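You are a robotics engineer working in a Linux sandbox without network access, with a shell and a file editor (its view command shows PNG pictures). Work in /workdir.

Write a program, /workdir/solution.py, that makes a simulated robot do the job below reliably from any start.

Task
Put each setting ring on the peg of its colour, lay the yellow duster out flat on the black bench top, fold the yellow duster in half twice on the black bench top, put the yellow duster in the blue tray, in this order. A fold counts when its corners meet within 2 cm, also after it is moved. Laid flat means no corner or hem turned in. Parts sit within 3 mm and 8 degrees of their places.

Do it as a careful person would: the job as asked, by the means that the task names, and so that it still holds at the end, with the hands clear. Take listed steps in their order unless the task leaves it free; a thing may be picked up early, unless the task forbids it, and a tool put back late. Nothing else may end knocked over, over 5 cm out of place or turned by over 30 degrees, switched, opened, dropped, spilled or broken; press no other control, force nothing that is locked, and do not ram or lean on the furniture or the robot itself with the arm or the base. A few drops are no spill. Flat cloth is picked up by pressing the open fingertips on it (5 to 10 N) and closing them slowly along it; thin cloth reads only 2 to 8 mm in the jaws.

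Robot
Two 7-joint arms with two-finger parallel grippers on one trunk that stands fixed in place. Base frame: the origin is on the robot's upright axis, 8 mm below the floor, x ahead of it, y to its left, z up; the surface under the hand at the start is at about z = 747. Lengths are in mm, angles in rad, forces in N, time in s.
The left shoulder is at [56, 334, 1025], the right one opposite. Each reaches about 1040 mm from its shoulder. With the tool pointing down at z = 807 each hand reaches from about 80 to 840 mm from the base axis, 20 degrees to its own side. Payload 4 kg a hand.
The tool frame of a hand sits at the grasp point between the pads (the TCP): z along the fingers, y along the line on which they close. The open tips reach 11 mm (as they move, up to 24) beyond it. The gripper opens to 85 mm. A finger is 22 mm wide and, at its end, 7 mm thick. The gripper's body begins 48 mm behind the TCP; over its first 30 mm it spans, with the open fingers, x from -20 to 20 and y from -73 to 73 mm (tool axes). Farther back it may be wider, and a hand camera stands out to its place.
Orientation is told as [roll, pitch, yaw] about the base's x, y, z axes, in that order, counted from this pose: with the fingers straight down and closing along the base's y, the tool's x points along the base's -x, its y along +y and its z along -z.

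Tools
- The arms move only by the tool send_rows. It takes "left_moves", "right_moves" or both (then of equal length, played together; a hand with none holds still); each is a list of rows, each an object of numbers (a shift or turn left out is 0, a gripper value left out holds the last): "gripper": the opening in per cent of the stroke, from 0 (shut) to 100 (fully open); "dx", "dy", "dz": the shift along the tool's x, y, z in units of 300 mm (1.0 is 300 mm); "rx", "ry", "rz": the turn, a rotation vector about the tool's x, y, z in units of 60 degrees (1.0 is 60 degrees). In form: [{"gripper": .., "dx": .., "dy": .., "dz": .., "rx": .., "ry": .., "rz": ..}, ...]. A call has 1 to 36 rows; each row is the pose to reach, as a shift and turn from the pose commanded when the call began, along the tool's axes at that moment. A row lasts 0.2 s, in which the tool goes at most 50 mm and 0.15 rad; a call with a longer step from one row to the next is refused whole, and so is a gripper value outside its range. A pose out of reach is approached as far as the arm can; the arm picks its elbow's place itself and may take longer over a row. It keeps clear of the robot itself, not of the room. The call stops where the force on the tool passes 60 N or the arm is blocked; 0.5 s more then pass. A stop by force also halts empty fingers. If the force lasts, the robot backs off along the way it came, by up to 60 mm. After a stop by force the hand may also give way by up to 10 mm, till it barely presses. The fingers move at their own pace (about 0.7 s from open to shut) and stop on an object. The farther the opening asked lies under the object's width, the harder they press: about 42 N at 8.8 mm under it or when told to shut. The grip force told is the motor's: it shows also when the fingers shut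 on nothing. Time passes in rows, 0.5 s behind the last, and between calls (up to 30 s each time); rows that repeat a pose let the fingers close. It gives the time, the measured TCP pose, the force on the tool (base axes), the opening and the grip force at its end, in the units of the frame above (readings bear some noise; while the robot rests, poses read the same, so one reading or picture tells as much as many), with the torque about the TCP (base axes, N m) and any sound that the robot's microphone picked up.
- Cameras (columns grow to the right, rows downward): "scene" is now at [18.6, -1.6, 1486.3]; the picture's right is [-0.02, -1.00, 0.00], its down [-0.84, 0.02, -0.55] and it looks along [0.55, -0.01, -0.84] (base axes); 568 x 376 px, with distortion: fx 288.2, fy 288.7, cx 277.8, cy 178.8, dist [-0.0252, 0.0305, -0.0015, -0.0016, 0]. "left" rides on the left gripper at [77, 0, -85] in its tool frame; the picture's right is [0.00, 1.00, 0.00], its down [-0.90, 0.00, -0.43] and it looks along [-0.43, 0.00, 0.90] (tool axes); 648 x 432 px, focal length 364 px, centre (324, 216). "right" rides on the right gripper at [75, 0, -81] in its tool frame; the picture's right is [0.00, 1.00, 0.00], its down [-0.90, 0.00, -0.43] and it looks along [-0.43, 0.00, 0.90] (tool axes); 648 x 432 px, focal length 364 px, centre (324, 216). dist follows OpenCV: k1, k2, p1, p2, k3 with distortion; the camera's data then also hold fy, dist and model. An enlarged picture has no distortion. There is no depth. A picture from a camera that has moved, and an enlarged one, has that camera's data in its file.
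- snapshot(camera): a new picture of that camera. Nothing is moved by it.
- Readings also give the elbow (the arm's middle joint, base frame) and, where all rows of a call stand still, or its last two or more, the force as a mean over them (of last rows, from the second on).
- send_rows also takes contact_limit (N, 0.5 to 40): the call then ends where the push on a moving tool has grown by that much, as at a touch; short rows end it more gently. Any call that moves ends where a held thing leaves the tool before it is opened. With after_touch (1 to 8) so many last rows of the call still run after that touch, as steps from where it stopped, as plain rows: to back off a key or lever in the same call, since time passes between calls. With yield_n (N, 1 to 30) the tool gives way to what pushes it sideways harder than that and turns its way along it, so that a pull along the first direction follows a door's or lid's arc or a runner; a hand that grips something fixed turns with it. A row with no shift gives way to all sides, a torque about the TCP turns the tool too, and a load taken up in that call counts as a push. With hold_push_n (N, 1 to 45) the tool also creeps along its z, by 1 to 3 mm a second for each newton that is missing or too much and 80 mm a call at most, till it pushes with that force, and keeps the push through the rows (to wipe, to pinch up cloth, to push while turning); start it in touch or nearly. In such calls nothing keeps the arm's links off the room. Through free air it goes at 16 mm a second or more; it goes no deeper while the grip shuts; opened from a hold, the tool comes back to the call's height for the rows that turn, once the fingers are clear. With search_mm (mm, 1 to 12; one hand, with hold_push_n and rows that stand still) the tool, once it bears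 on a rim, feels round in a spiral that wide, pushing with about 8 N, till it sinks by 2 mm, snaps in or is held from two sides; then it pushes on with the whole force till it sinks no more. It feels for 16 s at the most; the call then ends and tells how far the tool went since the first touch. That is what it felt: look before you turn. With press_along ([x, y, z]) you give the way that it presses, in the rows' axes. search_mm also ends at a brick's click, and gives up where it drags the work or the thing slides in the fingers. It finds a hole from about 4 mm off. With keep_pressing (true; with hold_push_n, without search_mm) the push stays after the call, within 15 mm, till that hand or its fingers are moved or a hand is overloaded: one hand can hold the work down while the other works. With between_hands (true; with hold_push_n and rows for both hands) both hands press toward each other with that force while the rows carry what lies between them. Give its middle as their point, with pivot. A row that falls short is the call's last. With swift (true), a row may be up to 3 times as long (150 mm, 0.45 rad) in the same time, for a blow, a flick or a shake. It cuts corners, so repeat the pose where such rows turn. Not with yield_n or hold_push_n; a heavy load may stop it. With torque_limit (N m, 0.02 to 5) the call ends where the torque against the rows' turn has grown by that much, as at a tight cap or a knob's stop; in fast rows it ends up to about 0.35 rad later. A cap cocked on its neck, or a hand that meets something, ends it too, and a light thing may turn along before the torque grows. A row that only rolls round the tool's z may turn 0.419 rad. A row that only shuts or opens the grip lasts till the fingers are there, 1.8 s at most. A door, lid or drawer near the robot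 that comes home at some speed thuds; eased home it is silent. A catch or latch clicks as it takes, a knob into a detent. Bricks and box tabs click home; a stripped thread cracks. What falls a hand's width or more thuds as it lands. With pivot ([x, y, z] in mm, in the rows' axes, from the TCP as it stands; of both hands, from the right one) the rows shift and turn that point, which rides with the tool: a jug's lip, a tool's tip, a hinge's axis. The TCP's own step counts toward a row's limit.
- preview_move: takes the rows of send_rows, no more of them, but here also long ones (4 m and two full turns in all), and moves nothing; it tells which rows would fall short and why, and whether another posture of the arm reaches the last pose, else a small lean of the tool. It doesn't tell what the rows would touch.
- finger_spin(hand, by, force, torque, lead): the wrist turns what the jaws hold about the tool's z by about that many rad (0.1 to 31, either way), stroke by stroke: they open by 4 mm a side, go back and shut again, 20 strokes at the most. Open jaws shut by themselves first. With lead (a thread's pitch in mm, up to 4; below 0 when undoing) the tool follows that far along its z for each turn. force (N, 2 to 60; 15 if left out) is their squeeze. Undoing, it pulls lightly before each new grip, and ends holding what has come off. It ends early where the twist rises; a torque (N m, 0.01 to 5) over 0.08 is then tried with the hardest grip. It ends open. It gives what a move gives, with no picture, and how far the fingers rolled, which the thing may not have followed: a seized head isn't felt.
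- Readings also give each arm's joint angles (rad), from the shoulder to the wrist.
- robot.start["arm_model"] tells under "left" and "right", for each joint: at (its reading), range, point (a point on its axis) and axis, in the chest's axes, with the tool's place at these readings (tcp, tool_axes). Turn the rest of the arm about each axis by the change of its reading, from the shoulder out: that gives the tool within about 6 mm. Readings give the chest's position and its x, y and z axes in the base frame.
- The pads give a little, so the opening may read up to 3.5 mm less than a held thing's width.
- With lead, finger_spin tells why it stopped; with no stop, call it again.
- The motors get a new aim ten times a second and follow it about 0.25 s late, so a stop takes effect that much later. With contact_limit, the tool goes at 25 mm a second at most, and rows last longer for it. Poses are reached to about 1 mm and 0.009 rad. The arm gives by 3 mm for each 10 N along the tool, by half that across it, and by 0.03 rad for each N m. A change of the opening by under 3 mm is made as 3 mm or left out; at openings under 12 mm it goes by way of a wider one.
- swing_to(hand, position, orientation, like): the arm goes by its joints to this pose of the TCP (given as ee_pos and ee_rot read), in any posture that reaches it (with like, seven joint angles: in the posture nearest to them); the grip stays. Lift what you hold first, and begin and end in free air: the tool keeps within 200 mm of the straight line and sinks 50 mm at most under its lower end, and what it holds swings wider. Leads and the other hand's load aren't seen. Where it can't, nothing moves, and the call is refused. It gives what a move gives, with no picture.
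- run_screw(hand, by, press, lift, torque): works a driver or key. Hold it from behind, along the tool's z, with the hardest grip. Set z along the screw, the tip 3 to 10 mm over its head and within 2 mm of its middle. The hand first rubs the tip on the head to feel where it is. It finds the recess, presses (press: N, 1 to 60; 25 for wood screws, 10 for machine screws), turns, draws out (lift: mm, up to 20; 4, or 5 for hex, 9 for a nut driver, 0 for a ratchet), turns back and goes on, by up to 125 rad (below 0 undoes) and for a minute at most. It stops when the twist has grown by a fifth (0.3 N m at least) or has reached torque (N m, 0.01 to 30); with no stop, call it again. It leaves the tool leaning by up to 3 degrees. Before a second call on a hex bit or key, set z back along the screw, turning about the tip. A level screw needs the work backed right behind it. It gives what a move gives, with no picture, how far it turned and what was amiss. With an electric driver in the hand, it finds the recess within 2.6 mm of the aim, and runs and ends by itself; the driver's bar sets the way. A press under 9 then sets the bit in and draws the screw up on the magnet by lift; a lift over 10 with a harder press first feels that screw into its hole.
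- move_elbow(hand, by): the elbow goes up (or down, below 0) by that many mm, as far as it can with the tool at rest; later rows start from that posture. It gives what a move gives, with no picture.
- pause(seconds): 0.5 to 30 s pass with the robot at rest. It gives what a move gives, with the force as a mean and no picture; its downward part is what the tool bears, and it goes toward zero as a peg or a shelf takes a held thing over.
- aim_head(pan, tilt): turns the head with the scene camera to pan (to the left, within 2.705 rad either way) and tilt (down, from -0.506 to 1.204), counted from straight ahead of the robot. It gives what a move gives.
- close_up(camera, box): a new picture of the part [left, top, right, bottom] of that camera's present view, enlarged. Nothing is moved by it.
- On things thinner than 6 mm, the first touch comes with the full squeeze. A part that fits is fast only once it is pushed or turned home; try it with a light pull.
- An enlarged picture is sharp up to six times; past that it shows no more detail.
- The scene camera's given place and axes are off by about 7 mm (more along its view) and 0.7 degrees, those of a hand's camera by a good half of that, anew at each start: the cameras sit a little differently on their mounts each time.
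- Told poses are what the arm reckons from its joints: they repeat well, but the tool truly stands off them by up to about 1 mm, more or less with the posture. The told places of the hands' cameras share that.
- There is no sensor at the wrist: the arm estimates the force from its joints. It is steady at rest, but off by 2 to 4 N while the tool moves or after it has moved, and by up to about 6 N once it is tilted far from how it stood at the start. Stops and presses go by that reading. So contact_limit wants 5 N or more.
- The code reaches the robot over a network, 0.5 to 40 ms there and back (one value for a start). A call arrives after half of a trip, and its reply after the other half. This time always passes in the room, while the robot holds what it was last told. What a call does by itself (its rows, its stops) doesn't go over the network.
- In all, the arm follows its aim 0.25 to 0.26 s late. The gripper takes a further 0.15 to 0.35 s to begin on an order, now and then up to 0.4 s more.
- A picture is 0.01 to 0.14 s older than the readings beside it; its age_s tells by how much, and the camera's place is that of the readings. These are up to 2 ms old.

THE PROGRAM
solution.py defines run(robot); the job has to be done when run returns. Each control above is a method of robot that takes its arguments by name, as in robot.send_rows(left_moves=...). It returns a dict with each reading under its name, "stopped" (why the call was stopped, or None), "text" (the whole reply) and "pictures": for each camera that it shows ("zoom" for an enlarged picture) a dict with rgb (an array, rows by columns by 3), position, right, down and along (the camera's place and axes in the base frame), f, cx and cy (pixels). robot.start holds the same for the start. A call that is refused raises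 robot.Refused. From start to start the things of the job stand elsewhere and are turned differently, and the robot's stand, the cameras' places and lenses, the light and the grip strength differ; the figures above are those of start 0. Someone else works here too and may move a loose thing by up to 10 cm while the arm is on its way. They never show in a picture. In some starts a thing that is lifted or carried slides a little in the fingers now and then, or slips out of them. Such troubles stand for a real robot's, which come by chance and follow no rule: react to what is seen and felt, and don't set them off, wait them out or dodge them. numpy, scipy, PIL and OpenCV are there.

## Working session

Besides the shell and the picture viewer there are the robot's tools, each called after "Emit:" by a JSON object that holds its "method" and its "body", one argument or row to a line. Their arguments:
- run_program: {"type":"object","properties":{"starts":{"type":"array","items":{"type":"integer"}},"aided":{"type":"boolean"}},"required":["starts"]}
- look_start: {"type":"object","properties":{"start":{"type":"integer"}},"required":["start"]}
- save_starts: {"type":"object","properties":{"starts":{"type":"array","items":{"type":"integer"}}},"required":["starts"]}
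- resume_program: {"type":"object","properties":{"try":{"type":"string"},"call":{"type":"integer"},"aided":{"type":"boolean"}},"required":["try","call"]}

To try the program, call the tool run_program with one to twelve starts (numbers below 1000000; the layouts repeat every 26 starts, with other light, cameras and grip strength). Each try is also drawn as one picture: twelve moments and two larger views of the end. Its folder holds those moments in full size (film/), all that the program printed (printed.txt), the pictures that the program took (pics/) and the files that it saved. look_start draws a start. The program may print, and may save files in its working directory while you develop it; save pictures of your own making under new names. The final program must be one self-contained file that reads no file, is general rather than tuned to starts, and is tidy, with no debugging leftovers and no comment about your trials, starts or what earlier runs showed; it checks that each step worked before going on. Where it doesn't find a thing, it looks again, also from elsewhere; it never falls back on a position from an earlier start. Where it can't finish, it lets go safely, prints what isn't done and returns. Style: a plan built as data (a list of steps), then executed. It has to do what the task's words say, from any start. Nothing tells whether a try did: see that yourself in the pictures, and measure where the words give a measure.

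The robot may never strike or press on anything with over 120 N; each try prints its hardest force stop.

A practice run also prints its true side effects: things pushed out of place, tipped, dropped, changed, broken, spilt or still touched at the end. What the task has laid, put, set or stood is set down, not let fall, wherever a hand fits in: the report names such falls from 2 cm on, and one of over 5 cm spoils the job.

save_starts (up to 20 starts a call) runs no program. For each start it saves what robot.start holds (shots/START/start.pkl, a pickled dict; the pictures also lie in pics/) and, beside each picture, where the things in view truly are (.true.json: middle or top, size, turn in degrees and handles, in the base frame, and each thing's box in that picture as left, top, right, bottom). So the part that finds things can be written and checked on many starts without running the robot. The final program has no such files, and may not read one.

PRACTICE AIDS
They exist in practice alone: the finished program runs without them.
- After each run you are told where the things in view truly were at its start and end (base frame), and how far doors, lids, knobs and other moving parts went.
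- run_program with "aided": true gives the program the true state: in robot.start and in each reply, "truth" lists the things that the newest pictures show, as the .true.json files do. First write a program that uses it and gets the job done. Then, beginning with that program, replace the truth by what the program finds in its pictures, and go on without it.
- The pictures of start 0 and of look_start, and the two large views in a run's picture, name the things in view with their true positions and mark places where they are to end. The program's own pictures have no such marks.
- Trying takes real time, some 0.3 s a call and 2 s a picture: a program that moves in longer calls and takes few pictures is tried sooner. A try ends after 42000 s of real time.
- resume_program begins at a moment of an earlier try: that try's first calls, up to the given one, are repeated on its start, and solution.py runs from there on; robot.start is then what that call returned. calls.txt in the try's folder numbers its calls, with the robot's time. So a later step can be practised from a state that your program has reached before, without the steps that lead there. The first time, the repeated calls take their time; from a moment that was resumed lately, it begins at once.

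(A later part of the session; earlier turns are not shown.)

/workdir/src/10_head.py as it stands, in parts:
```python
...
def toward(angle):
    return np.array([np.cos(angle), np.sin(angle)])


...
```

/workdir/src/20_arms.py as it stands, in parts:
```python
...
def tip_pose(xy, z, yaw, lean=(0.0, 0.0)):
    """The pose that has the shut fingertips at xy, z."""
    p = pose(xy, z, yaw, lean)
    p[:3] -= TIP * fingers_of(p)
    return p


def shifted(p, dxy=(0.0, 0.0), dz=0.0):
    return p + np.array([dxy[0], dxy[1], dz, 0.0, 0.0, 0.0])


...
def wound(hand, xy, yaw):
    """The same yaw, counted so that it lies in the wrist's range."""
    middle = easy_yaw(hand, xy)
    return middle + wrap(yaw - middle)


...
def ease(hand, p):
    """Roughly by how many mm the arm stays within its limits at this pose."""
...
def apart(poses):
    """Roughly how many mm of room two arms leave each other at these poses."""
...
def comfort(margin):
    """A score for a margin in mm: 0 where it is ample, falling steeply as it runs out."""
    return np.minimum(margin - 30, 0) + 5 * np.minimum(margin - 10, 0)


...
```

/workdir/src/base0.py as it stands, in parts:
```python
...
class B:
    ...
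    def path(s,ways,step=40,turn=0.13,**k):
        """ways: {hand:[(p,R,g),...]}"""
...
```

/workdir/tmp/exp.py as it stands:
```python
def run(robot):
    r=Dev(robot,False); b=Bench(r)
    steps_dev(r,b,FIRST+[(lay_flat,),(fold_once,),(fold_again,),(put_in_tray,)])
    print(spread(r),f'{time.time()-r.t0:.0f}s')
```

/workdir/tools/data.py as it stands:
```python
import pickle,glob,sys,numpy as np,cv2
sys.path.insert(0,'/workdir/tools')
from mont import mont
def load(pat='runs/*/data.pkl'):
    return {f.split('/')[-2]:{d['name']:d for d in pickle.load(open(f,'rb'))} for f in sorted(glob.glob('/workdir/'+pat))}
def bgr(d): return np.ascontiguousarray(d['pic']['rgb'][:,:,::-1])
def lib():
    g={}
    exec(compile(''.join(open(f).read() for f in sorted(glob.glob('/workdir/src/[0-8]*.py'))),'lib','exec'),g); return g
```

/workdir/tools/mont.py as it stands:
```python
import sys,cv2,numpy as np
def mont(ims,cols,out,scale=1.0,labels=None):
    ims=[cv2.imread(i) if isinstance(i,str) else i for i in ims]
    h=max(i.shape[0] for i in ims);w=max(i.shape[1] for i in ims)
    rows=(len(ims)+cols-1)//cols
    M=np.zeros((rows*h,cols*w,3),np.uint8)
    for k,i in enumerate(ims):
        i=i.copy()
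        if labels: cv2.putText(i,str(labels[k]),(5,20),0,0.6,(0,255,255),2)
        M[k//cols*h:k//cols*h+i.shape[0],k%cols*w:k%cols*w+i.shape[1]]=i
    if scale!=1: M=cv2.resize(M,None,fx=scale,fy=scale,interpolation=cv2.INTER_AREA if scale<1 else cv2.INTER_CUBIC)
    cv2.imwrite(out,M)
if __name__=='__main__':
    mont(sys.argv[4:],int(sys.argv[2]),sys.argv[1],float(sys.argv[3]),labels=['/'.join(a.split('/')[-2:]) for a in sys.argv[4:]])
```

View /workdir/tmp/a.png

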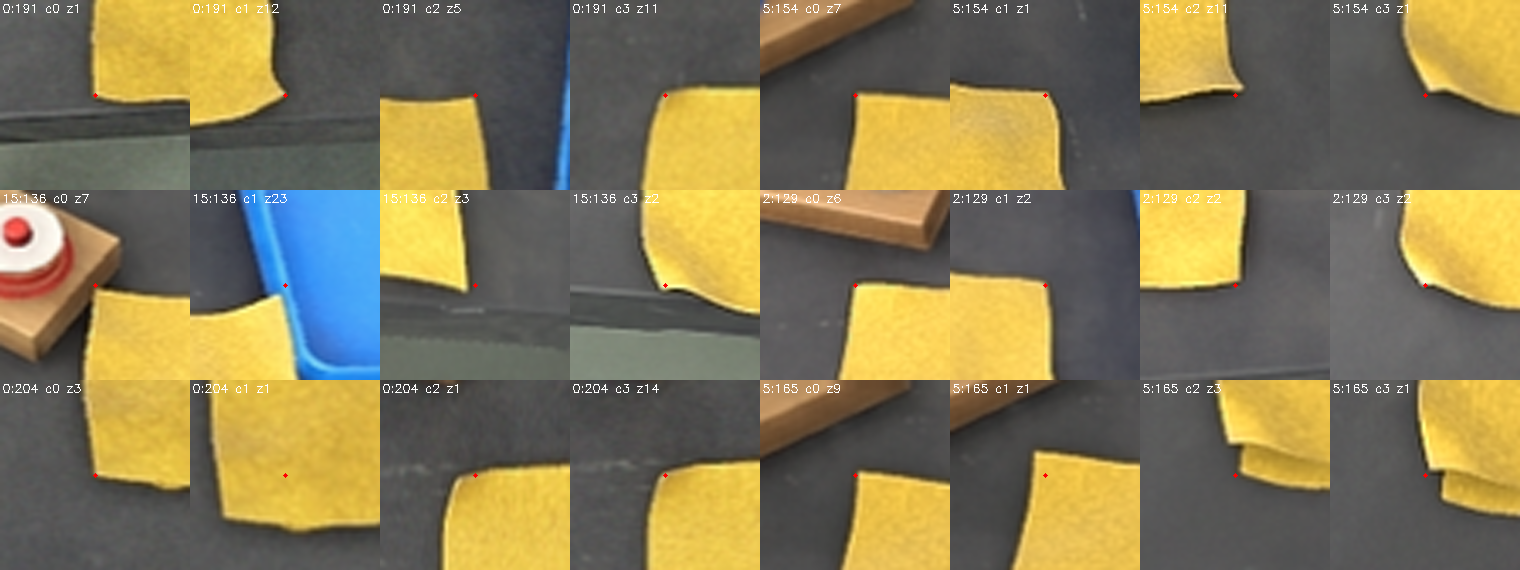

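```bash
cd /workdir && cat > tmp/t4.py <<'E'
import sys; sys.path.insert(0,'tools')
from data import *
g=lib(); globals().update({k:v for k,v in g.items() if not k.startswith('__')})
z=740
for mid in ((380,0),(430,-100),(430,0),(430,100)):
  row=[]
  for th in (0,-20,-35,-50):
    way=np.radians(th); a=toward(way); turn=-(way+np.pi/2)   # right hand at the crease side (far), left at hem side
    sp={'right':np.array(mid)+58*a,'left':np.array(mid)-58*a}; best=(-1e9,)
    for fl,fr,ll,lr in itertools.product((0,np.pi),(0,np.pi),(0,.1,.2,.3),(0,.1,.2,.3)):
        P={};Q={}
        for h,f,l,sg in(('left',fl,ll,-1),('right',fr,lr,1)):
            yaw=wound(h,sp[h],way+f+turn/2)-turn/2
            P[h]=tip_pose(sp[h],z,yaw,sg*l*a); Q[h]=tip_pose((480,-sg*58),z+20,yaw+turn,(0.5,-sg*l))
        e=min(ease(h,p) for D in(P,Q) for h,p in D.items()); ap=min(apart(P),apart(Q),apart({h:shifted(p,dz=100) for h,p in P.items()}))
        best=max(best,(comfort(e)+comfort(ap+22)-150*(ll+lr),round(e),round(ap),ll,lr))
    row.append(f'{th}: e{best[1]} ap{best[2]} lean{best[3:]}')
  print(mid,' | '.join(row))
E
python3 tmp/t4.py; grep -E '^>> 1(3[2-9]|4)' runs/040_start15/log.txt | grep send_ | cut -c1-200 | sed -E 's/F\[[^]]*\]//g'
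```

```text
(380, 0) 0: e86 ap-6 lean(0, 0.1) | -20: e86 ap-6 lean(0, 0.1) | -35: e86 ap-6 lean(0, 0.1) | -50: e86 ap-6 lean(0, 0.1)
(430, -100) 0: e86 ap-6 lean(0, 0.1) | -20: e86 ap-6 lean(0, 0.1) | -35: e86 ap-6 lean(0, 0.1) | -50: e86 ap-6 lean(0, 0.1)
(430, 0) 0: e86 ap-6 lean(0, 0.1) | -20: e86 ap-6 lean(0, 0.1) | -35: e86 ap-6 lean(0, 0.1) | -50: e86 ap-6 lean(0, 0.1)
(430, 100) 0: e86 ap-6 lean(0, 0.1) | -20: e86 ap-6 lean(0, 0.1) | -35: e86 ap-6 lean(0, 0.1) | -50: e26 ap8 lean(0, 0)
>> 132 send_ 20 3s t250.1 | l [328.9, 400.2, 1031.5] y-180  w33.7 e334 j0.2 | r [330.2, -400.0, 1030.0] y-180  w33.7 e-342 j0.2
>> 137 send_ 16 2s t254.9 | l [339.3, -108.4, 810.2] y179  w40.8 e110 j-1.2 | r [595.3, -114.7, 813.3] y178  w40.8 e-168 j-0.2
>> 138 send_ 10 2s t257.4 | l [338.9, -108.1, 769.3] y178  w40.8 e94 j-1.1 | r [593.6, -114.7, 768.0] y178  w40.8 e-162 j-0.2
>> 140 send_ 3 2s t258.6 | l [338.6, -108.9, 767.0] y178  w40.8 e93 j-1.2 | r [594.1, -114.5, 767.0] y178  w40.8 e-162 j-0.2
>> 141 send_ 7 50s t270.7 | l [339.6, -108.9, 768.9] y178  w2.4 e94 j-1.1 | r [594.8, -114.5, 769.0] y178  w2.4 e-164 j-0.2
>> 142 send_ 26 12s t272.9 | l [338.7, -108.7, 925.1] y178  w2.4 e150 j-1.1 | r [595.4, -114.4, 944.7] y178  w2.4 e-191 j-0.3 left hand out of reach, approached as
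```

```bash
cd /workdir && python3 - <<'E'
import cv2,numpy as np,glob
ims=[]
for f in ['runs/040_start0/w112.png','runs/040_start4/w112.png']+[sorted(glob.glob(f'runs/040_start{s}/w*.png'))[0] for s in (5,15)]:
    im=cv2.imread(f); ims.append(cv2.resize(im[10:190,130:490],None,fx=2,fy=2,interpolation=cv2.INTER_CUBIC))
cv2.imwrite('tmp/a.png',np.vstack([np.hstack(ims[:2]),np.hstack(ims[2:])]))
E
for s in 0 4 5 15; do grep -B1 -m1 '  span' runs/040_start$s/log.txt | head -1 | sed -E 's/ e-?[0-9]+ j-?[0-9.]+//g' | cut -c1-260; done
```

```text
>> 111 send_ 30 38s t180.3 | l [520.4, 112.2, 1152.1] y-90 F[1.5, -2.6, 0.8] w3.6 | r [519.4, -111.5, 1151.8] y90 F[0.5, 1.5, 1.8] w2.3 stopped in row 21 (right hand): the force on the tool changed by as much as was asked; the commanded pose now lies on the ro
>> 111 send_ 31 34s t173.2 | l [519.7, 112.2, 1143.5] y-90 F[0.6, -2.6, 0.6] w2.4 | r [519.3, -112.0, 1143.3] y90 F[0.5, 2.7, -1.1] w3.6 stopped in row 22 (left hand): the force on the tool changed by as much as was asked; the commanded pose now lies on the ro
>> 130 send_ 30 46s t196.6 | l [519.2, 124.3, 1152.3] y-91 F[1.6, -2.9, -1.8] w3.5 | r [519.4, -122.8, 1153.6] y90 F[0.1, 2.7, 0.1] w2.7 stopped in row 26 (right hand): the force on the tool changed by as much as was asked; the commanded pose now lies on the r
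>> 106 send_ 32 42s t173.1 | l [519.6, 145.1, 1147.6] y-90 F[-1.9, -1.2, 0.7] w2.0 | r [520.3, -145.5, 1148.3] y90 F[1.8, -0.2, -0.7] w2.7
```

View /workdir/tmp/a.png

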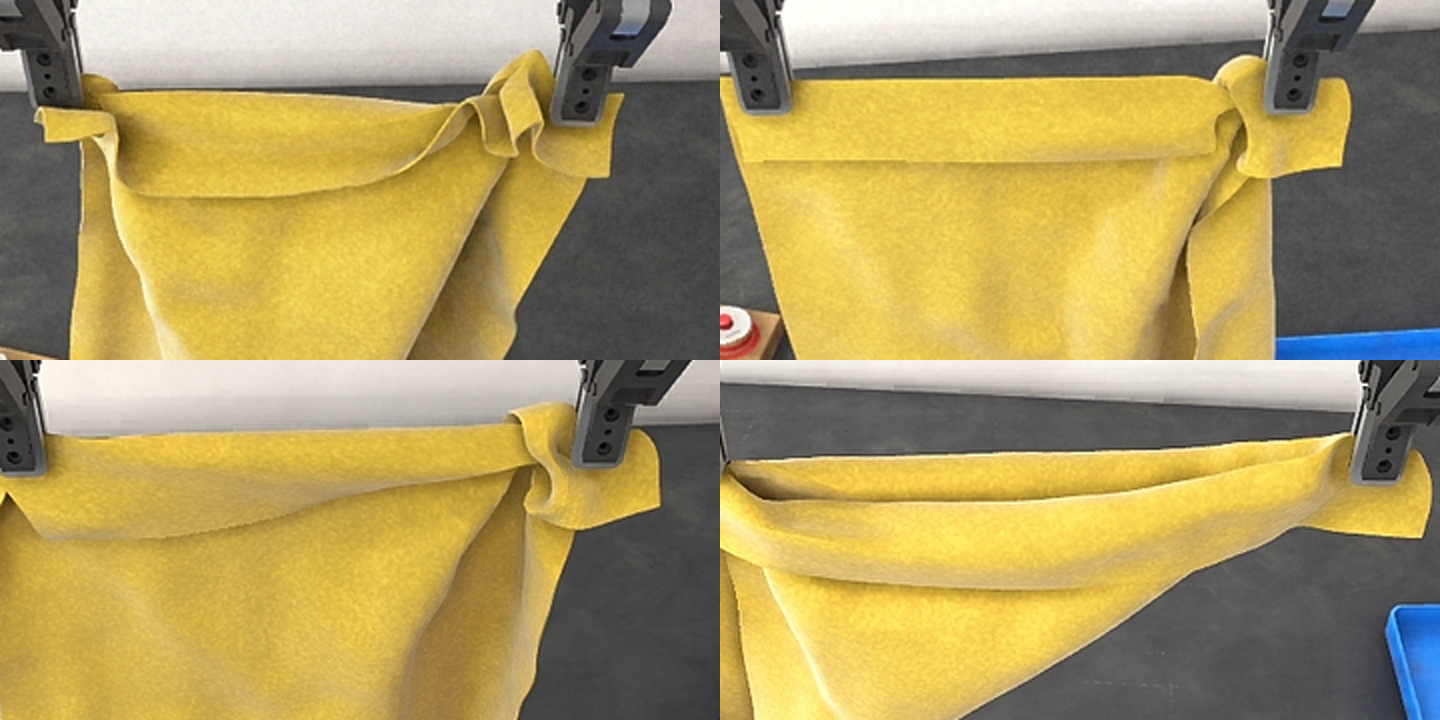

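```bash
cd /workdir && ls && wc -l src/* && cat tools/exp.sh && cat src/10_head.py src/20_arms.py
```

```text
__pycache__
pics
runs
shots
solution.py
src
start0
tmp
tools
   91 src/10_head.py
  203 src/20_arms.py
  157 src/30_views.py
  130 src/40_finding.py
  215 src/50_bench.py
  167 src/60_rings.py
  239 src/70_cloth.py
  101 src/75_flat.py
   73 src/78_fold.py
   80 src/base0.py
   95 src/dev.py
 1551 total
#!/bin/bash
# solution.py = library + harness + experiment (stdin, or the last one with "again")
cd /workdir; [ "$1" = again ] || cat > tmp/exp.py
cat src/[0-8]*.py src/dev.py tmp/exp.py > solution.py; python3 tools/lint.py
import contextlib
import itertools
from collections import namedtuple

import cv2
import numpy as np
from scipy import ndimage
from scipy.optimize import least_squares
from scipy.spatial.transform import Rotation

HANDS = ("left", "right")
SHOULDER = {"left": np.array([60.0, 330.0]), "right": np.array([60.0, -330.0])}
SHOULDER_HEIGHT, UPPER_ARM, FOREARM, HAND_LENGTH = 1025.0, 421.0, 314.0, 310.0
ELBOW_ROOM = 510.0
FINGERS_DOWN = np.diag([-1.0, 1.0, -1.0])
UP = np.array([0.0, 0.0, 1.0])
STROKE = 85.0
TIP = 24.5
HEAD_AIM = (0.0, 0.95)

# the hand and its camera as balls: x, y, z in the tool's axes and the radius
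HAND_BALLS = np.array([[0, 50, -60, 24], [0, -50, -60, 24], [0, 0, -130, 46], [0, 0, -220, 52],
                       [80, 35, -100, 28], [80, -35, -100, 28]], float)

COLOURS = ("white", "blue", "green", "red")
USUAL_BENCH_HEIGHT = 745.0
RING_HEIGHT = 14.0
BLOCK_HEIGHT = 18.0
STAND_HEIGHT = 38.0
TRAY_HEIGHT = 25.0

LARGEST_SIDE = 360.0
PRESS = 7.5
EMPTY = 0.4
WORK_PLACE = np.array([450.0, 60.0])
HANGING_PLACE = np.array([520.0, 0.0])

# hue, half the width of its range (degrees) and least saturation
HUES = {"red": (358, 16, 0.35), "green": (135, 40, 0.25), "blue": (218, 28, 0.3),
        "yellow": (51, 13, 0.45), "wood": (30, 9, 0.25), "warm": (40, 28, 0.2)}


class Setback(Exception):
    """A step did not come off; it may be tried again."""


def unit(v):
    v = np.asarray(v, float)
    return v / max(np.linalg.norm(v), 1e-9)


def heading(v):
    return float(np.arctan2(v[1], v[0]))


def toward(angle):
    return np.array([np.cos(angle), np.sin(angle)])


def left_of(v):
    return np.array([-v[1], v[0]])


def wrap(angle):
    return (angle + np.pi) % (2 * np.pi) - np.pi


def dist(a, b):
    return float(np.linalg.norm(np.asarray(a, float) - np.asarray(b, float)))


def hull_of(points):
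    return cv2.convexHull(np.asarray(points, np.float32))[:, 0].astype(float)


def box_round(points):
    """The corners of the smallest rectangle round the points, anticlockwise."""
    corners = cv2.boxPoints(cv2.minAreaRect(np.asarray(points, np.float32))).astype(float)
    return corners[np.argsort([heading(c) for c in corners - corners.mean(axis=0)])]


def gap(outlines, points):
    """The least distance from the points to the outlines; below 0 if one lies within."""
    return min((-cv2.pointPolygonTest(np.float32(outline), (float(x), float(y)), True)
                for outline in outlines for x, y in np.reshape(points, (-1, 2))), default=1e3)


def circle(xy, radius):
    return xy + radius * toward(np.linspace(0, 2 * np.pi, 16, endpoint=False)).T



# ---------------------------------------------------------------------------------------------
# Moving the arms
# ---------------------------------------------------------------------------------------------

def pose(xy, z, yaw, lean=(0.0, 0.0)):
    """A tool pose as six numbers. The yaw is not wrapped, so that it tells the wrist's winding;
    lean is the way (base x, y) in which the hand's body tips from the vertical, in rad."""
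    return np.array([xy[0], xy[1], z, yaw, lean[0], lean[1]], float)


def axes_of(p):
    tip_over = Rotation.from_rotvec([-p[5], p[4], 0.0])
    return (tip_over * Rotation.from_euler("z", p[3])).as_matrix() @ FINGERS_DOWN


def fingers_of(p):
    """The way in which the fingers point."""
    lean = np.hypot(p[4], p[5])
    return -np.array([*(p[4:] * np.sinc(lean / np.pi)), np.cos(lean)])


def tip_of(p):
    return p[:3] + TIP * fingers_of(p)


def tip_pose(xy, z, yaw, lean=(0.0, 0.0)):
    """The pose that has the shut fingertips at xy, z."""
    p = pose(xy, z, yaw, lean)
    p[:3] -= TIP * fingers_of(p)
    return p


def shifted(p, dxy=(0.0, 0.0), dz=0.0):
    return p + np.array([dxy[0], dxy[1], dz, 0.0, 0.0, 0.0])


def easy_yaw(hand, xy):
    """The yaw at which the wrist is in the middle of its range."""
    return np.pi + heading(np.asarray(xy)[:2] - SHOULDER[hand])


def wound(hand, xy, yaw):
    """The same yaw, counted so that it lies in the wrist's range."""
    middle = easy_yaw(hand, xy)
    return middle + wrap(yaw - middle)


def posture(hand, p):
    """Where the shoulder, the raised elbow and the wrist are at this pose."""
    shoulder = np.array([*SHOULDER[hand], SHOULDER_HEIGHT])
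    wrist = p[:3] - HAND_LENGTH * fingers_of(p)
    reach, line = dist(wrist, shoulder), unit(wrist - shoulder)
    along = np.clip((FOREARM ** 2 + reach ** 2 - UPPER_ARM ** 2) / (2 * FOREARM * reach), -1, 1)
    forearm = along * line - np.sqrt(1 - along ** 2) * unit(UP - line[2] * line)
    return shoulder, wrist - FOREARM * forearm, wrist


def ease(hand, p):
    """Roughly by how many mm the arm stays within its limits at this pose."""
    shoulder, elbow, wrist = posture(hand, p)
    reach = dist(wrist, shoulder)
    bend = np.arccos(np.clip(unit(wrist - elbow) @ unit(p[:3] - wrist), -1, 1))
    twist = abs(p[3] - easy_yaw(hand, wrist))
    return min(reach - 230, 728 - reach, 300 * (1.98 - bend), 150 * (2.95 - twist),
               ELBOW_ROOM - abs(elbow[1]))


def apart(poses):
    """Roughly how many mm of room two arms leave each other at these poses."""
    if len(poses) < 2:
        return np.inf

    def balls(hand):
        p = poses[hand]
        shoulder, elbow, wrist = posture(hand, p)
        on_hand = p[:3] + HAND_BALLS[:, :3] @ axes_of(p).T
        on_arm = [*np.linspace(wrist, elbow, 5), (3 * elbow + shoulder) / 4]
        return np.array([*on_hand, *on_arm]), np.r_[HAND_BALLS[:, 3], 54, 58, 64, 70, 76, 76]

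    (left, sizes), (right, _) = balls("left"), balls("right")
    return (np.linalg.norm(left[:, None] - right, axis=2) - sizes[:, None] - sizes).min()


def comfort(margin):
    """A score for a margin in mm: 0 where it is ample, falling steeply as it runs out."""
    return np.minimum(margin - 30, 0) + 5 * np.minimum(margin - 10, 0)


def within_reach(hand, xy, z, yaw, lean):
    """A pose with the fingertips at xy, z, turned and leant as little otherwise than asked as the
    arm needs. Returns its score and the pose."""
    easy, choices = easy_yaw(hand, xy), []
    turned = np.clip(yaw, easy - 2.7, easy + 2.7)
    for extra in (0, 0.15, -0.15, 0.3, -0.3, 0.45, 0.6, 0.75):
        p = tip_pose(xy, z, turned, lean + extra * unit(SHOULDER[hand] - xy))
        score = comfort(ease(hand, p))
        choices.append((score - 40 * abs(extra) - 60 * abs(turned - yaw), p))
        if score == 0:
            break
    return max(choices, key=lambda choice: choice[0])


class Arms:
    """Moves the hands through poses given in the base frame."""

    def __init__(self, robot):
        self.robot = robot
        self.state = robot.start

    def call(self, control, **arguments):
        try:
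            self.state = getattr(self.robot, control)(**arguments)
        except self.robot.Refused as refusal:
            raise Setback(f"{control} was refused: {refusal}")
        return self.state

    def position(self, hand):
        return np.array(self.state[hand + "_ee_pos"], float)

    def axes(self, hand):
        return Rotation.from_euler("xyz", self.state[hand + "_ee_rot"]).as_matrix() @ FINGERS_DOWN

    def width(self, hand):
        return self.state[hand + "_width"]

    def force(self, hand):
        return np.array(self.state.get(hand + "_mean force", self.state[hand + "_contact_force"]))

    def pose(self, hand):
        place, axes = self.position(hand), self.axes(hand)
        back = -axes[:, 2]
        lean = unit(back[:2]) * np.arccos(np.clip(back[2], -1, 1))
        upright = Rotation.from_rotvec([lean[1], -lean[0], 0.0]).as_matrix() @ axes
        roll = self.state[hand + "_joint angles"][6]
        rough = easy_yaw(hand, place) + (roll if hand == "right" else -roll)
        return pose(place, place[2], rough + wrap(heading(-upright[:, 0]) - rough), lean)

    def row(self, hand, target, opening):
        axes = self.axes(hand)
        shift = axes.T @ (target[:3] - self.position(hand)) / 300
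        turn = Rotation.from_matrix(axes.T @ axes_of(target)).as_rotvec() / (np.pi / 3)
        row = dict(zip(("dx", "dy", "dz", "rx", "ry", "rz"), map(float, [*shift, *turn])))
        if opening is not None:
            row["gripper"] = float(np.clip(100 * opening / STROKE, 0, 100))
        return row

    def tuck_elbow(self, hand):
        """Raises an elbow that has swung out to the side, where it could meet a wall."""
        raised = posture(hand, self.pose(hand))[1]
        if (self.state[hand + "_elbow"][1] - raised[1]) * np.sign(SHOULDER[hand][1]) > 45:
            with contextlib.suppress(Setback):
                self.call("move_elbow", hand=hand, by=250)

    def follow(self, ways, step=42.0, turn=0.14, opening=None, **options):
        """Takes each hand in `ways` along its list of poses, in step with the other.
        Returns why the motion was stopped, or None."""
        hands = list(ways)
        for hand in hands:
            if (ways[hand][-1][1] - self.position(hand)[1]) * np.sign(SHOULDER[hand][1]) > 60:
                self.tuck_elbow(hand)
        knots = np.array([[self.pose(h), *ways[h]] for h in hands]).transpose(1, 0, 2)
        track = []
        for a, b in zip(knots, knots[1:]):
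            rows = max(np.linalg.norm((b - a)[:, :3], axis=1).max() / step,
                       np.linalg.norm((b - a)[:, 3:], axis=1).max() / turn, 1)
            track.extend(np.linspace(a, b, int(np.ceil(rows)) + 1)[1:])
        for first in range(0, len(track), 36):
            part = track[first:first + 36]
            moves = {h + "_moves": [self.row(h, p[i], opening) for p in part]
                     for i, h in enumerate(hands)}
            stopped = self.call("send_rows", **moves, **options)["stopped"]
            if stopped and "contact_limit" in options:
                return stopped
            if stopped:
                raise Setback(stopped)
            for i, h in enumerate(hands):
                miss = self.pose(h) - part[-1][i]
                if np.linalg.norm(miss[:3]) > 18 or np.linalg.norm(miss[3:]) > 0.1:
                    raise Setback(f"the {h} hand fell short of its pose")
            if first + 36 < len(track):
                rest = {h: [p[i] for p in track[first + 36:]] for i, h in enumerate(hands)}
                return self.follow(rest, step * 1.01, turn * 1.01, opening, **options)
        return None

    def move(self, hand, *poses, **options):
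        return self.follow({hand: poses}, **options)

    def settle(self, targets, within=0.4):
        """Corrects the small errors that a move leaves."""
        for _ in range(3):
            off = {h: [p] for h, p in targets.items() if dist(self.position(h), p[:3]) > within}
            if not off:
                return
            self.follow(off)

    def rise(self, hands, by, **options):
        return self.follow({h: [shifted(self.pose(h), dz=by)] for h in hands}, **options)

    def grip(self, hands, *openings, **options):
        rows = [{"gripper": float(np.clip(100 * w / STROKE, 0, 100))} for w in openings]
        return self.call("send_rows", **{h + "_moves": rows for h in hands}, **options)
```

```bash
cd /workdir && cat src/30_views.py src/40_finding.py
```

```text
# ---------------------------------------------------------------------------------------------
# Pictures
# ---------------------------------------------------------------------------------------------

class View:
    """A white-balanced picture and where it was taken from. `error` is the camera's
    misplacement (a shift and a turn) in the axes `mount` of what carries it."""

    def __init__(self, picture, mount, error):
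        self.told_place = np.array(picture["position"], float)
        self.told_axes = np.column_stack([picture[k] for k in ("right", "down", "along")])
        self.mount, self.error = mount, error
        self.lens = np.array([[picture["f"], 0, picture["cx"] - 0.5],
                              [0, picture.get("fy", picture["f"]), picture["cy"] - 0.5],
                              [0, 0, 1]])
        rgb = np.ascontiguousarray(picture["rgb"])
        if "dist" in picture:
            rgb = cv2.undistort(rgb, self.lens, np.array(picture["dist"], float))
        self.rgb = np.float32(rgb / self.colour_cast(rgb))

    def colour_cast(self, rgb):
        """The tint that the colourless bench top has in this picture."""
        rows, columns = np.mgrid[:rgb.shape[0]:3, :rgb.shape[1]:3]
        rays = np.dstack([columns, rows, np.ones_like(rows)]) @ np.linalg.inv(self.lens).T @ self.axes.T
        xy = self.place[:2] + rays[..., :2] * (USUAL_BENCH_HEIGHT - self.place[2]) / np.minimum(rays[..., 2:], -0.01)
        samples = cv2.blur(np.float32(rgb), (3, 3))[::3, ::3][(np.abs(xy - (660, -50)) < (340, 450)).all(axis=2)]
        grey = samples[samples.min(axis=1) > 0.7 * samples.max(axis=1) + 3]
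        return np.median(grey / grey.mean(axis=1, keepdims=True), axis=0) if len(grey) > 200 else np.ones(3)

    @property
    def place(self):
        return self.told_place + self.mount @ self.error[:3]

    @property
    def axes(self):
        return Rotation.from_rotvec(self.mount @ self.error[3:]).as_matrix() @ self.told_axes

    def pixels(self, xy, z):
        xy = np.asarray(xy, float)
        points = np.concatenate([xy, np.full((*xy.shape[:-1], 1), z)], axis=-1)
        seen = (points - self.place) @ self.axes @ self.lens.T
        return seen[..., :2] / np.maximum(seen[..., 2:], 1.0)

    def ground(self, pixel, z):
        ray = self.axes @ np.linalg.solve(self.lens, [pixel[0], pixel[1], 1.0])
        return (self.place + ray * (z - self.place[2]) / ray[2])[:2]

    def lifted(self, xy, z, other_z):
        """Where a thing taken to be at xy, z is if its height is other_z."""
        return self.ground(self.pixels(xy, z), other_z)


def has_hue(hue, colour):
    return np.abs((hue - HUES[colour][0] + 180) % 360 - 180) < HUES[colour][1]


class Plan:
    """A view redrawn as a map of the level z: columns run along x, rows along y."""

    def __init__(self, view, middle, half, z, scale=1.0):
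        self.view, self.z, self.scale = view, z, scale
        self.origin = np.asarray(middle, float)[:2] - half
        steps = np.arange(int(2 * half * scale) + 1) / scale
        self.grid = np.stack(np.meshgrid(steps, steps), axis=-1) + self.origin
        at = view.pixels(self.grid, z).astype(np.float32)
        self.seen = ((at > 1) & (at < np.array(view.rgb.shape[1::-1]) - 2)).all(axis=2)
        self.rgb = cv2.remap(view.rgb, at, None, cv2.INTER_LINEAR, None, cv2.BORDER_REPLICATE)
        smooth = cv2.GaussianBlur(self.rgb, (0, 0), 0.8)
        self.hue, self.saturation, self.value = cv2.split(cv2.cvtColor(smooth, cv2.COLOR_RGB2HSV))

    def cells(self, xy):
        return (np.asarray(xy, float) - self.origin) * self.scale

    def coloured(self, colour):
        vivid = (self.saturation > HUES[colour][2]) & (self.value > 22)
        return has_hue(self.hue, colour) & vivid & self.seen

    def disc(self, across):
        size = 2 * int(across * self.scale / 2) + 1
        return cv2.getStructuringElement(cv2.MORPH_ELLIPSE, (size, size))

    def shaped(self, mask, operation, across):
        return cv2.morphologyEx(mask.astype(np.uint8), operation, self.disc(across)) > 0

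    def inside(self, polygon):
        mask = np.zeros(self.seen.shape, np.uint8)
        return cv2.fillPoly(mask, [np.round(self.cells(polygon)).astype(np.int32)], 1) > 0

    def area(self, mask):
        return mask.sum() / self.scale ** 2

    def patches(self, mask, least):
        """The connected parts of a mask that cover `least` mm² or more, the largest first."""
        count, labels, stats, _ = cv2.connectedComponentsWithStats(mask.astype(np.uint8))
        areas = stats[:, cv2.CC_STAT_AREA] / self.scale ** 2
        return [labels == i for i in np.argsort(-areas) if i and areas[i] >= least]

    def sample(self, image, xy):
        at = self.cells(xy).astype(np.float32)
        return cv2.remap(image, at, None, cv2.INTER_LINEAR, None, cv2.BORDER_REPLICATE)


class Eyes:
    """Takes pictures, and learns how each camera truly sits."""

    def __init__(self, robot, arms):
        self.robot, self.arms = robot, arms
        self.errors = {camera: np.zeros(6) for camera in ("scene", *HANDS)}
        self.last = {}
        for camera, picture in robot.start["pictures"].items():
            self.keep(camera, picture)

    def mount(self, camera):
        if camera == "scene":
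            return np.zeros(3), np.eye(3)
        return self.arms.position(camera), self.arms.axes(camera)

    def keep(self, camera, picture):
        origin, mount = self.mount(camera)
        self.last[camera] = origin, View(picture, mount, self.errors[camera])
        return self.last[camera][1]

    def whole(self, camera):
        return self.keep(camera, self.robot.snapshot(camera=camera)["pictures"][camera])

    def close(self, camera, xy, z, half):
        """An enlarged view of everything within `half` mm of a point."""
        (origin, mount), (then, view) = self.mount(camera), self.last[camera]
        rim = np.array([[*p, z] for p in circle(xy, half)])
        rim = then + (rim - origin) @ mount @ view.mount.T
        at = np.array([view.pixels(p[:2], p[2]) for p in rim])
        full = np.array(view.rgb.shape[1::-1])
        size = full * np.clip((np.ptp(at, axis=0) / full).max(), 1 / 6, 1)
        first = np.clip((at.min(axis=0) + at.max(axis=0) - size) / 2, 0, full - size)
        box = [int(round(v)) for v in (*first, *(first + size))]
        picture = self.robot.close_up(camera=camera, box=box)["pictures"]["zoom"]
        return View(picture, mount, self.errors[camera])

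    def seat(self, hand):
        """A hand camera's place and its line of sight, in the tool's axes."""
        origin, view = self.last[hand]
        return view.mount.T @ (view.place - origin), view.mount.T @ view.axes[:, 2]

    def calibrate(self, camera, misfit, unknowns=()):
        """Sets the camera's error, and returns the unknowns, that make misfit(unknowns) least."""
        error = self.errors[camera]
        usual = np.repeat([7.0, 0.012] if camera == "scene" else [4.0, 0.007], 3)

        def residuals(guess):
            error[:] = guess[:6] * usual
            return np.r_[guess[:6], np.ravel(misfit(guess[6:])) / 0.5]

        best = least_squares(residuals, np.r_[error / usual, unknowns], loss="soft_l1").x
        residuals(best)
        return best[6:]


# ---------------------------------------------------------------------------------------------
# Finding things in pictures
# ---------------------------------------------------------------------------------------------

Round = namedtuple("Round", "xy radius support")
Ring = namedtuple("Ring", "xy radius bore colour")


def rim_near(plan, xy, radius, slack):
    """The circle along the sharpest edge within `slack` mm of the given one; its support is the
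    share of the way round on which that edge was found."""
    ways = toward(np.linspace(0, 2 * np.pi, 120, endpoint=False)).T
    for reach in (slack, min(slack, 1.0)):
        radii = np.arange(max(radius - reach - 0.5, 0), radius + reach + 0.5, 0.05)
        strip = plan.sample(plan.rgb, xy + ways[:, None] * radii[:, None])
        steep = np.linalg.norm(ndimage.gaussian_filter1d(strip, 5, axis=1, order=1), axis=2)
        edge = xy + ways * radii[steep.argmax(axis=1), None]
        fit = least_squares(lambda c: np.linalg.norm(edge - c[:2], axis=1) - c[2],
                            [*xy, np.median(np.linalg.norm(edge - xy, axis=1))],
                            loss="cauchy", f_scale=0.25)
        xy, radius = fit.x[:2], fit.x[2]
    return Round(xy, radius, float(np.mean(np.abs(fit.fun) < 0.5)))


def as_round(plan, patch):
    return plan.grid[patch].mean(axis=0), np.sqrt(plan.area(patch) / np.pi)


def pale(plan, share=0.0):
    """What is colourless, clearly brighter than the bench about it, and has at least that share
    of the greatest brightness near it."""
    dim = cv2.GaussianBlur(plan.rgb.min(axis=2), (0, 0), 0.8)
    bench = ndimage.grey_opening(dim, size=int(48 * plan.scale))
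    least = np.maximum(np.minimum(1.3 * bench + 8, bench + 50),
                       share * ndimage.maximum_filter(dim, size=int(24 * plan.scale)))
    return (dim > least) & (plan.saturation < 0.2) & plan.seen


def peg_discs(plan):
    """The coloured discs round the pegs' feet, by colour."""
    wood, discs = plan.coloured("wood"), {}
    for colour in ("red", "green", "blue", "white"):
        mask = pale(plan) if colour == "white" else plan.coloured(colour)
        mask = plan.shaped(ndimage.binary_fill_holes(mask), cv2.MORPH_OPEN, 7)
        for patch in plan.patches(mask, 400):
            xy, radius = as_round(plan, plan.inside(hull_of(plan.grid[patch])))
            border = np.abs(np.linalg.norm(plan.grid - xy, axis=2) - radius - 4) < 2
            if radius < 32 and wood[border].mean() > 0.5 and plan.seen[border].all():
                rim = rim_near(plan, xy, radius, 3.0)
                if rim.support > 0.6 and all(dist(xy, d.xy) > 30 for d in discs.values()):
                    discs[colour] = rim
    return discs


def band_colour(plan, xy, radius):
    """The colour on the side of a ring that faces the camera; None if it does not show."""
    facing = heading(plan.view.place[:2] - xy)
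    side = np.array([[plan.view.lifted(xy + radius * toward(facing + a), plan.z - below, plan.z)
                      for a in np.linspace(-0.7, 0.7, 15)] for below in (5, 7, 9)])
    if np.linalg.norm(side[1] - xy, axis=1).max() < radius + 1.5:
        return None
    typical = np.median(plan.sample(plan.rgb, side), axis=(0, 1), keepdims=True)
    hue, saturation, _ = cv2.cvtColor(typical, cv2.COLOR_RGB2HSV)[0, 0]
    if saturation < 0.14:
        return "white"
    return next((c for c in COLOURS if c in HUES and has_hue(hue, c)), None)


def loose_rings(plan):
    """The rings that lie on the bench: pale, round and with a dark bore."""
    rings, patches = [], []
    for share in (0.0, 0.75):
        whole = ndimage.binary_fill_holes(pale(plan, share))
        patches += plan.patches(plan.shaped(whole, cv2.MORPH_OPEN, 14), 350)
    for patch in patches:
        middle, size = as_round(plan, patch)
        if size > 27 or any(dist(middle, ring.xy) < 15 for ring in rings):
            continue
        dark = patch & (plan.value < 0.72 * np.median(plan.value[patch]))
        holes = [as_round(plan, hole) for hole in
                 plan.patches(plan.shaped(dark, cv2.MORPH_OPEN, 3), 12)]
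        holes = [(xy, bore) for xy, bore in holes if dist(xy, middle) < 7 and bore < 0.5 * size]
        if not holes:
            continue
        xy, bore = holes[0]
        outline = patch & ~ndimage.binary_erosion(patch)
        rough = np.percentile(np.linalg.norm(plan.grid[outline] - xy, axis=1), 25)
        rim = rim_near(plan, xy, rough, 1.5)
        if rim.support > 0.55 and dist(rim.xy, xy) < 1.5:
            rings.append(Ring(rim.xy, rim.radius, bore, band_colour(plan, rim.xy, rim.radius)))
    return rings


def front_edge(plan):
    """A point on the bench's front edge and the way from there onto the bench. The top's front
    face shows as a thin dark line."""
    ys = np.arange(-330.0, 331.0, 10.0)
    xs = np.arange(150.0, 420.0)
    found = []
    for slope in np.arange(-0.3, 0.3, 0.004):
        lines = np.stack([xs[:, None] + slope * ys, np.tile(ys, (len(xs), 1))], axis=-1)
        shade = np.log(plan.sample(plan.value, lines) + 5)
        dip = np.median(np.minimum(shade[:-20], shade[20:]) - shade[10:-10], axis=1)
        found.append((dip.max(), xs[10 + dip.argmax()], slope))
    _, x, slope = max(found)
    return np.array([x + 5, 0.0]), unit([1.0, -slope])


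def side_edge(plan, front, side):
    """A point on the bench's left (1) or right (-1) edge, beyond which all is brighter, and the
    way from there onto the bench."""
    point, inward = front
    outward, reach = side * left_of(inward), np.arange(250.0, 800.0, 4.0)
    lines = point + reach[:, None, None] * outward + np.arange(30.0, 750.0, 10.0)[:, None] * inward
    shade = np.percentile(plan.sample(plan.rgb[..., 1], lines), 45, axis=1)
    beyond = np.r_[shade[:-1] > 1.6 * np.median(shade[:40]), True]
    return point + (reach[beyond.argmax()] - 25) * outward, -outward


def tray_outline(plan):
    """The corners of the tray's rim, from a map of the rim's level."""
    blue = ndimage.binary_fill_holes(plan.shaped(plan.coloured("blue"), cv2.MORPH_CLOSE, 9))
    for patch in plan.patches(plan.shaped(blue, cv2.MORPH_OPEN, 9), 15000)[:1]:
        eye = plan.view.place
        foot = eye[:2] + (plan.grid - eye[:2]) * (1 - TRAY_HEIGHT / (eye[2] - plan.z + TRAY_HEIGHT))
        patch &= plan.sample(patch.astype(np.float32), foot) > 0.5
        return box_round(plan.grid[patch])
    return None
```

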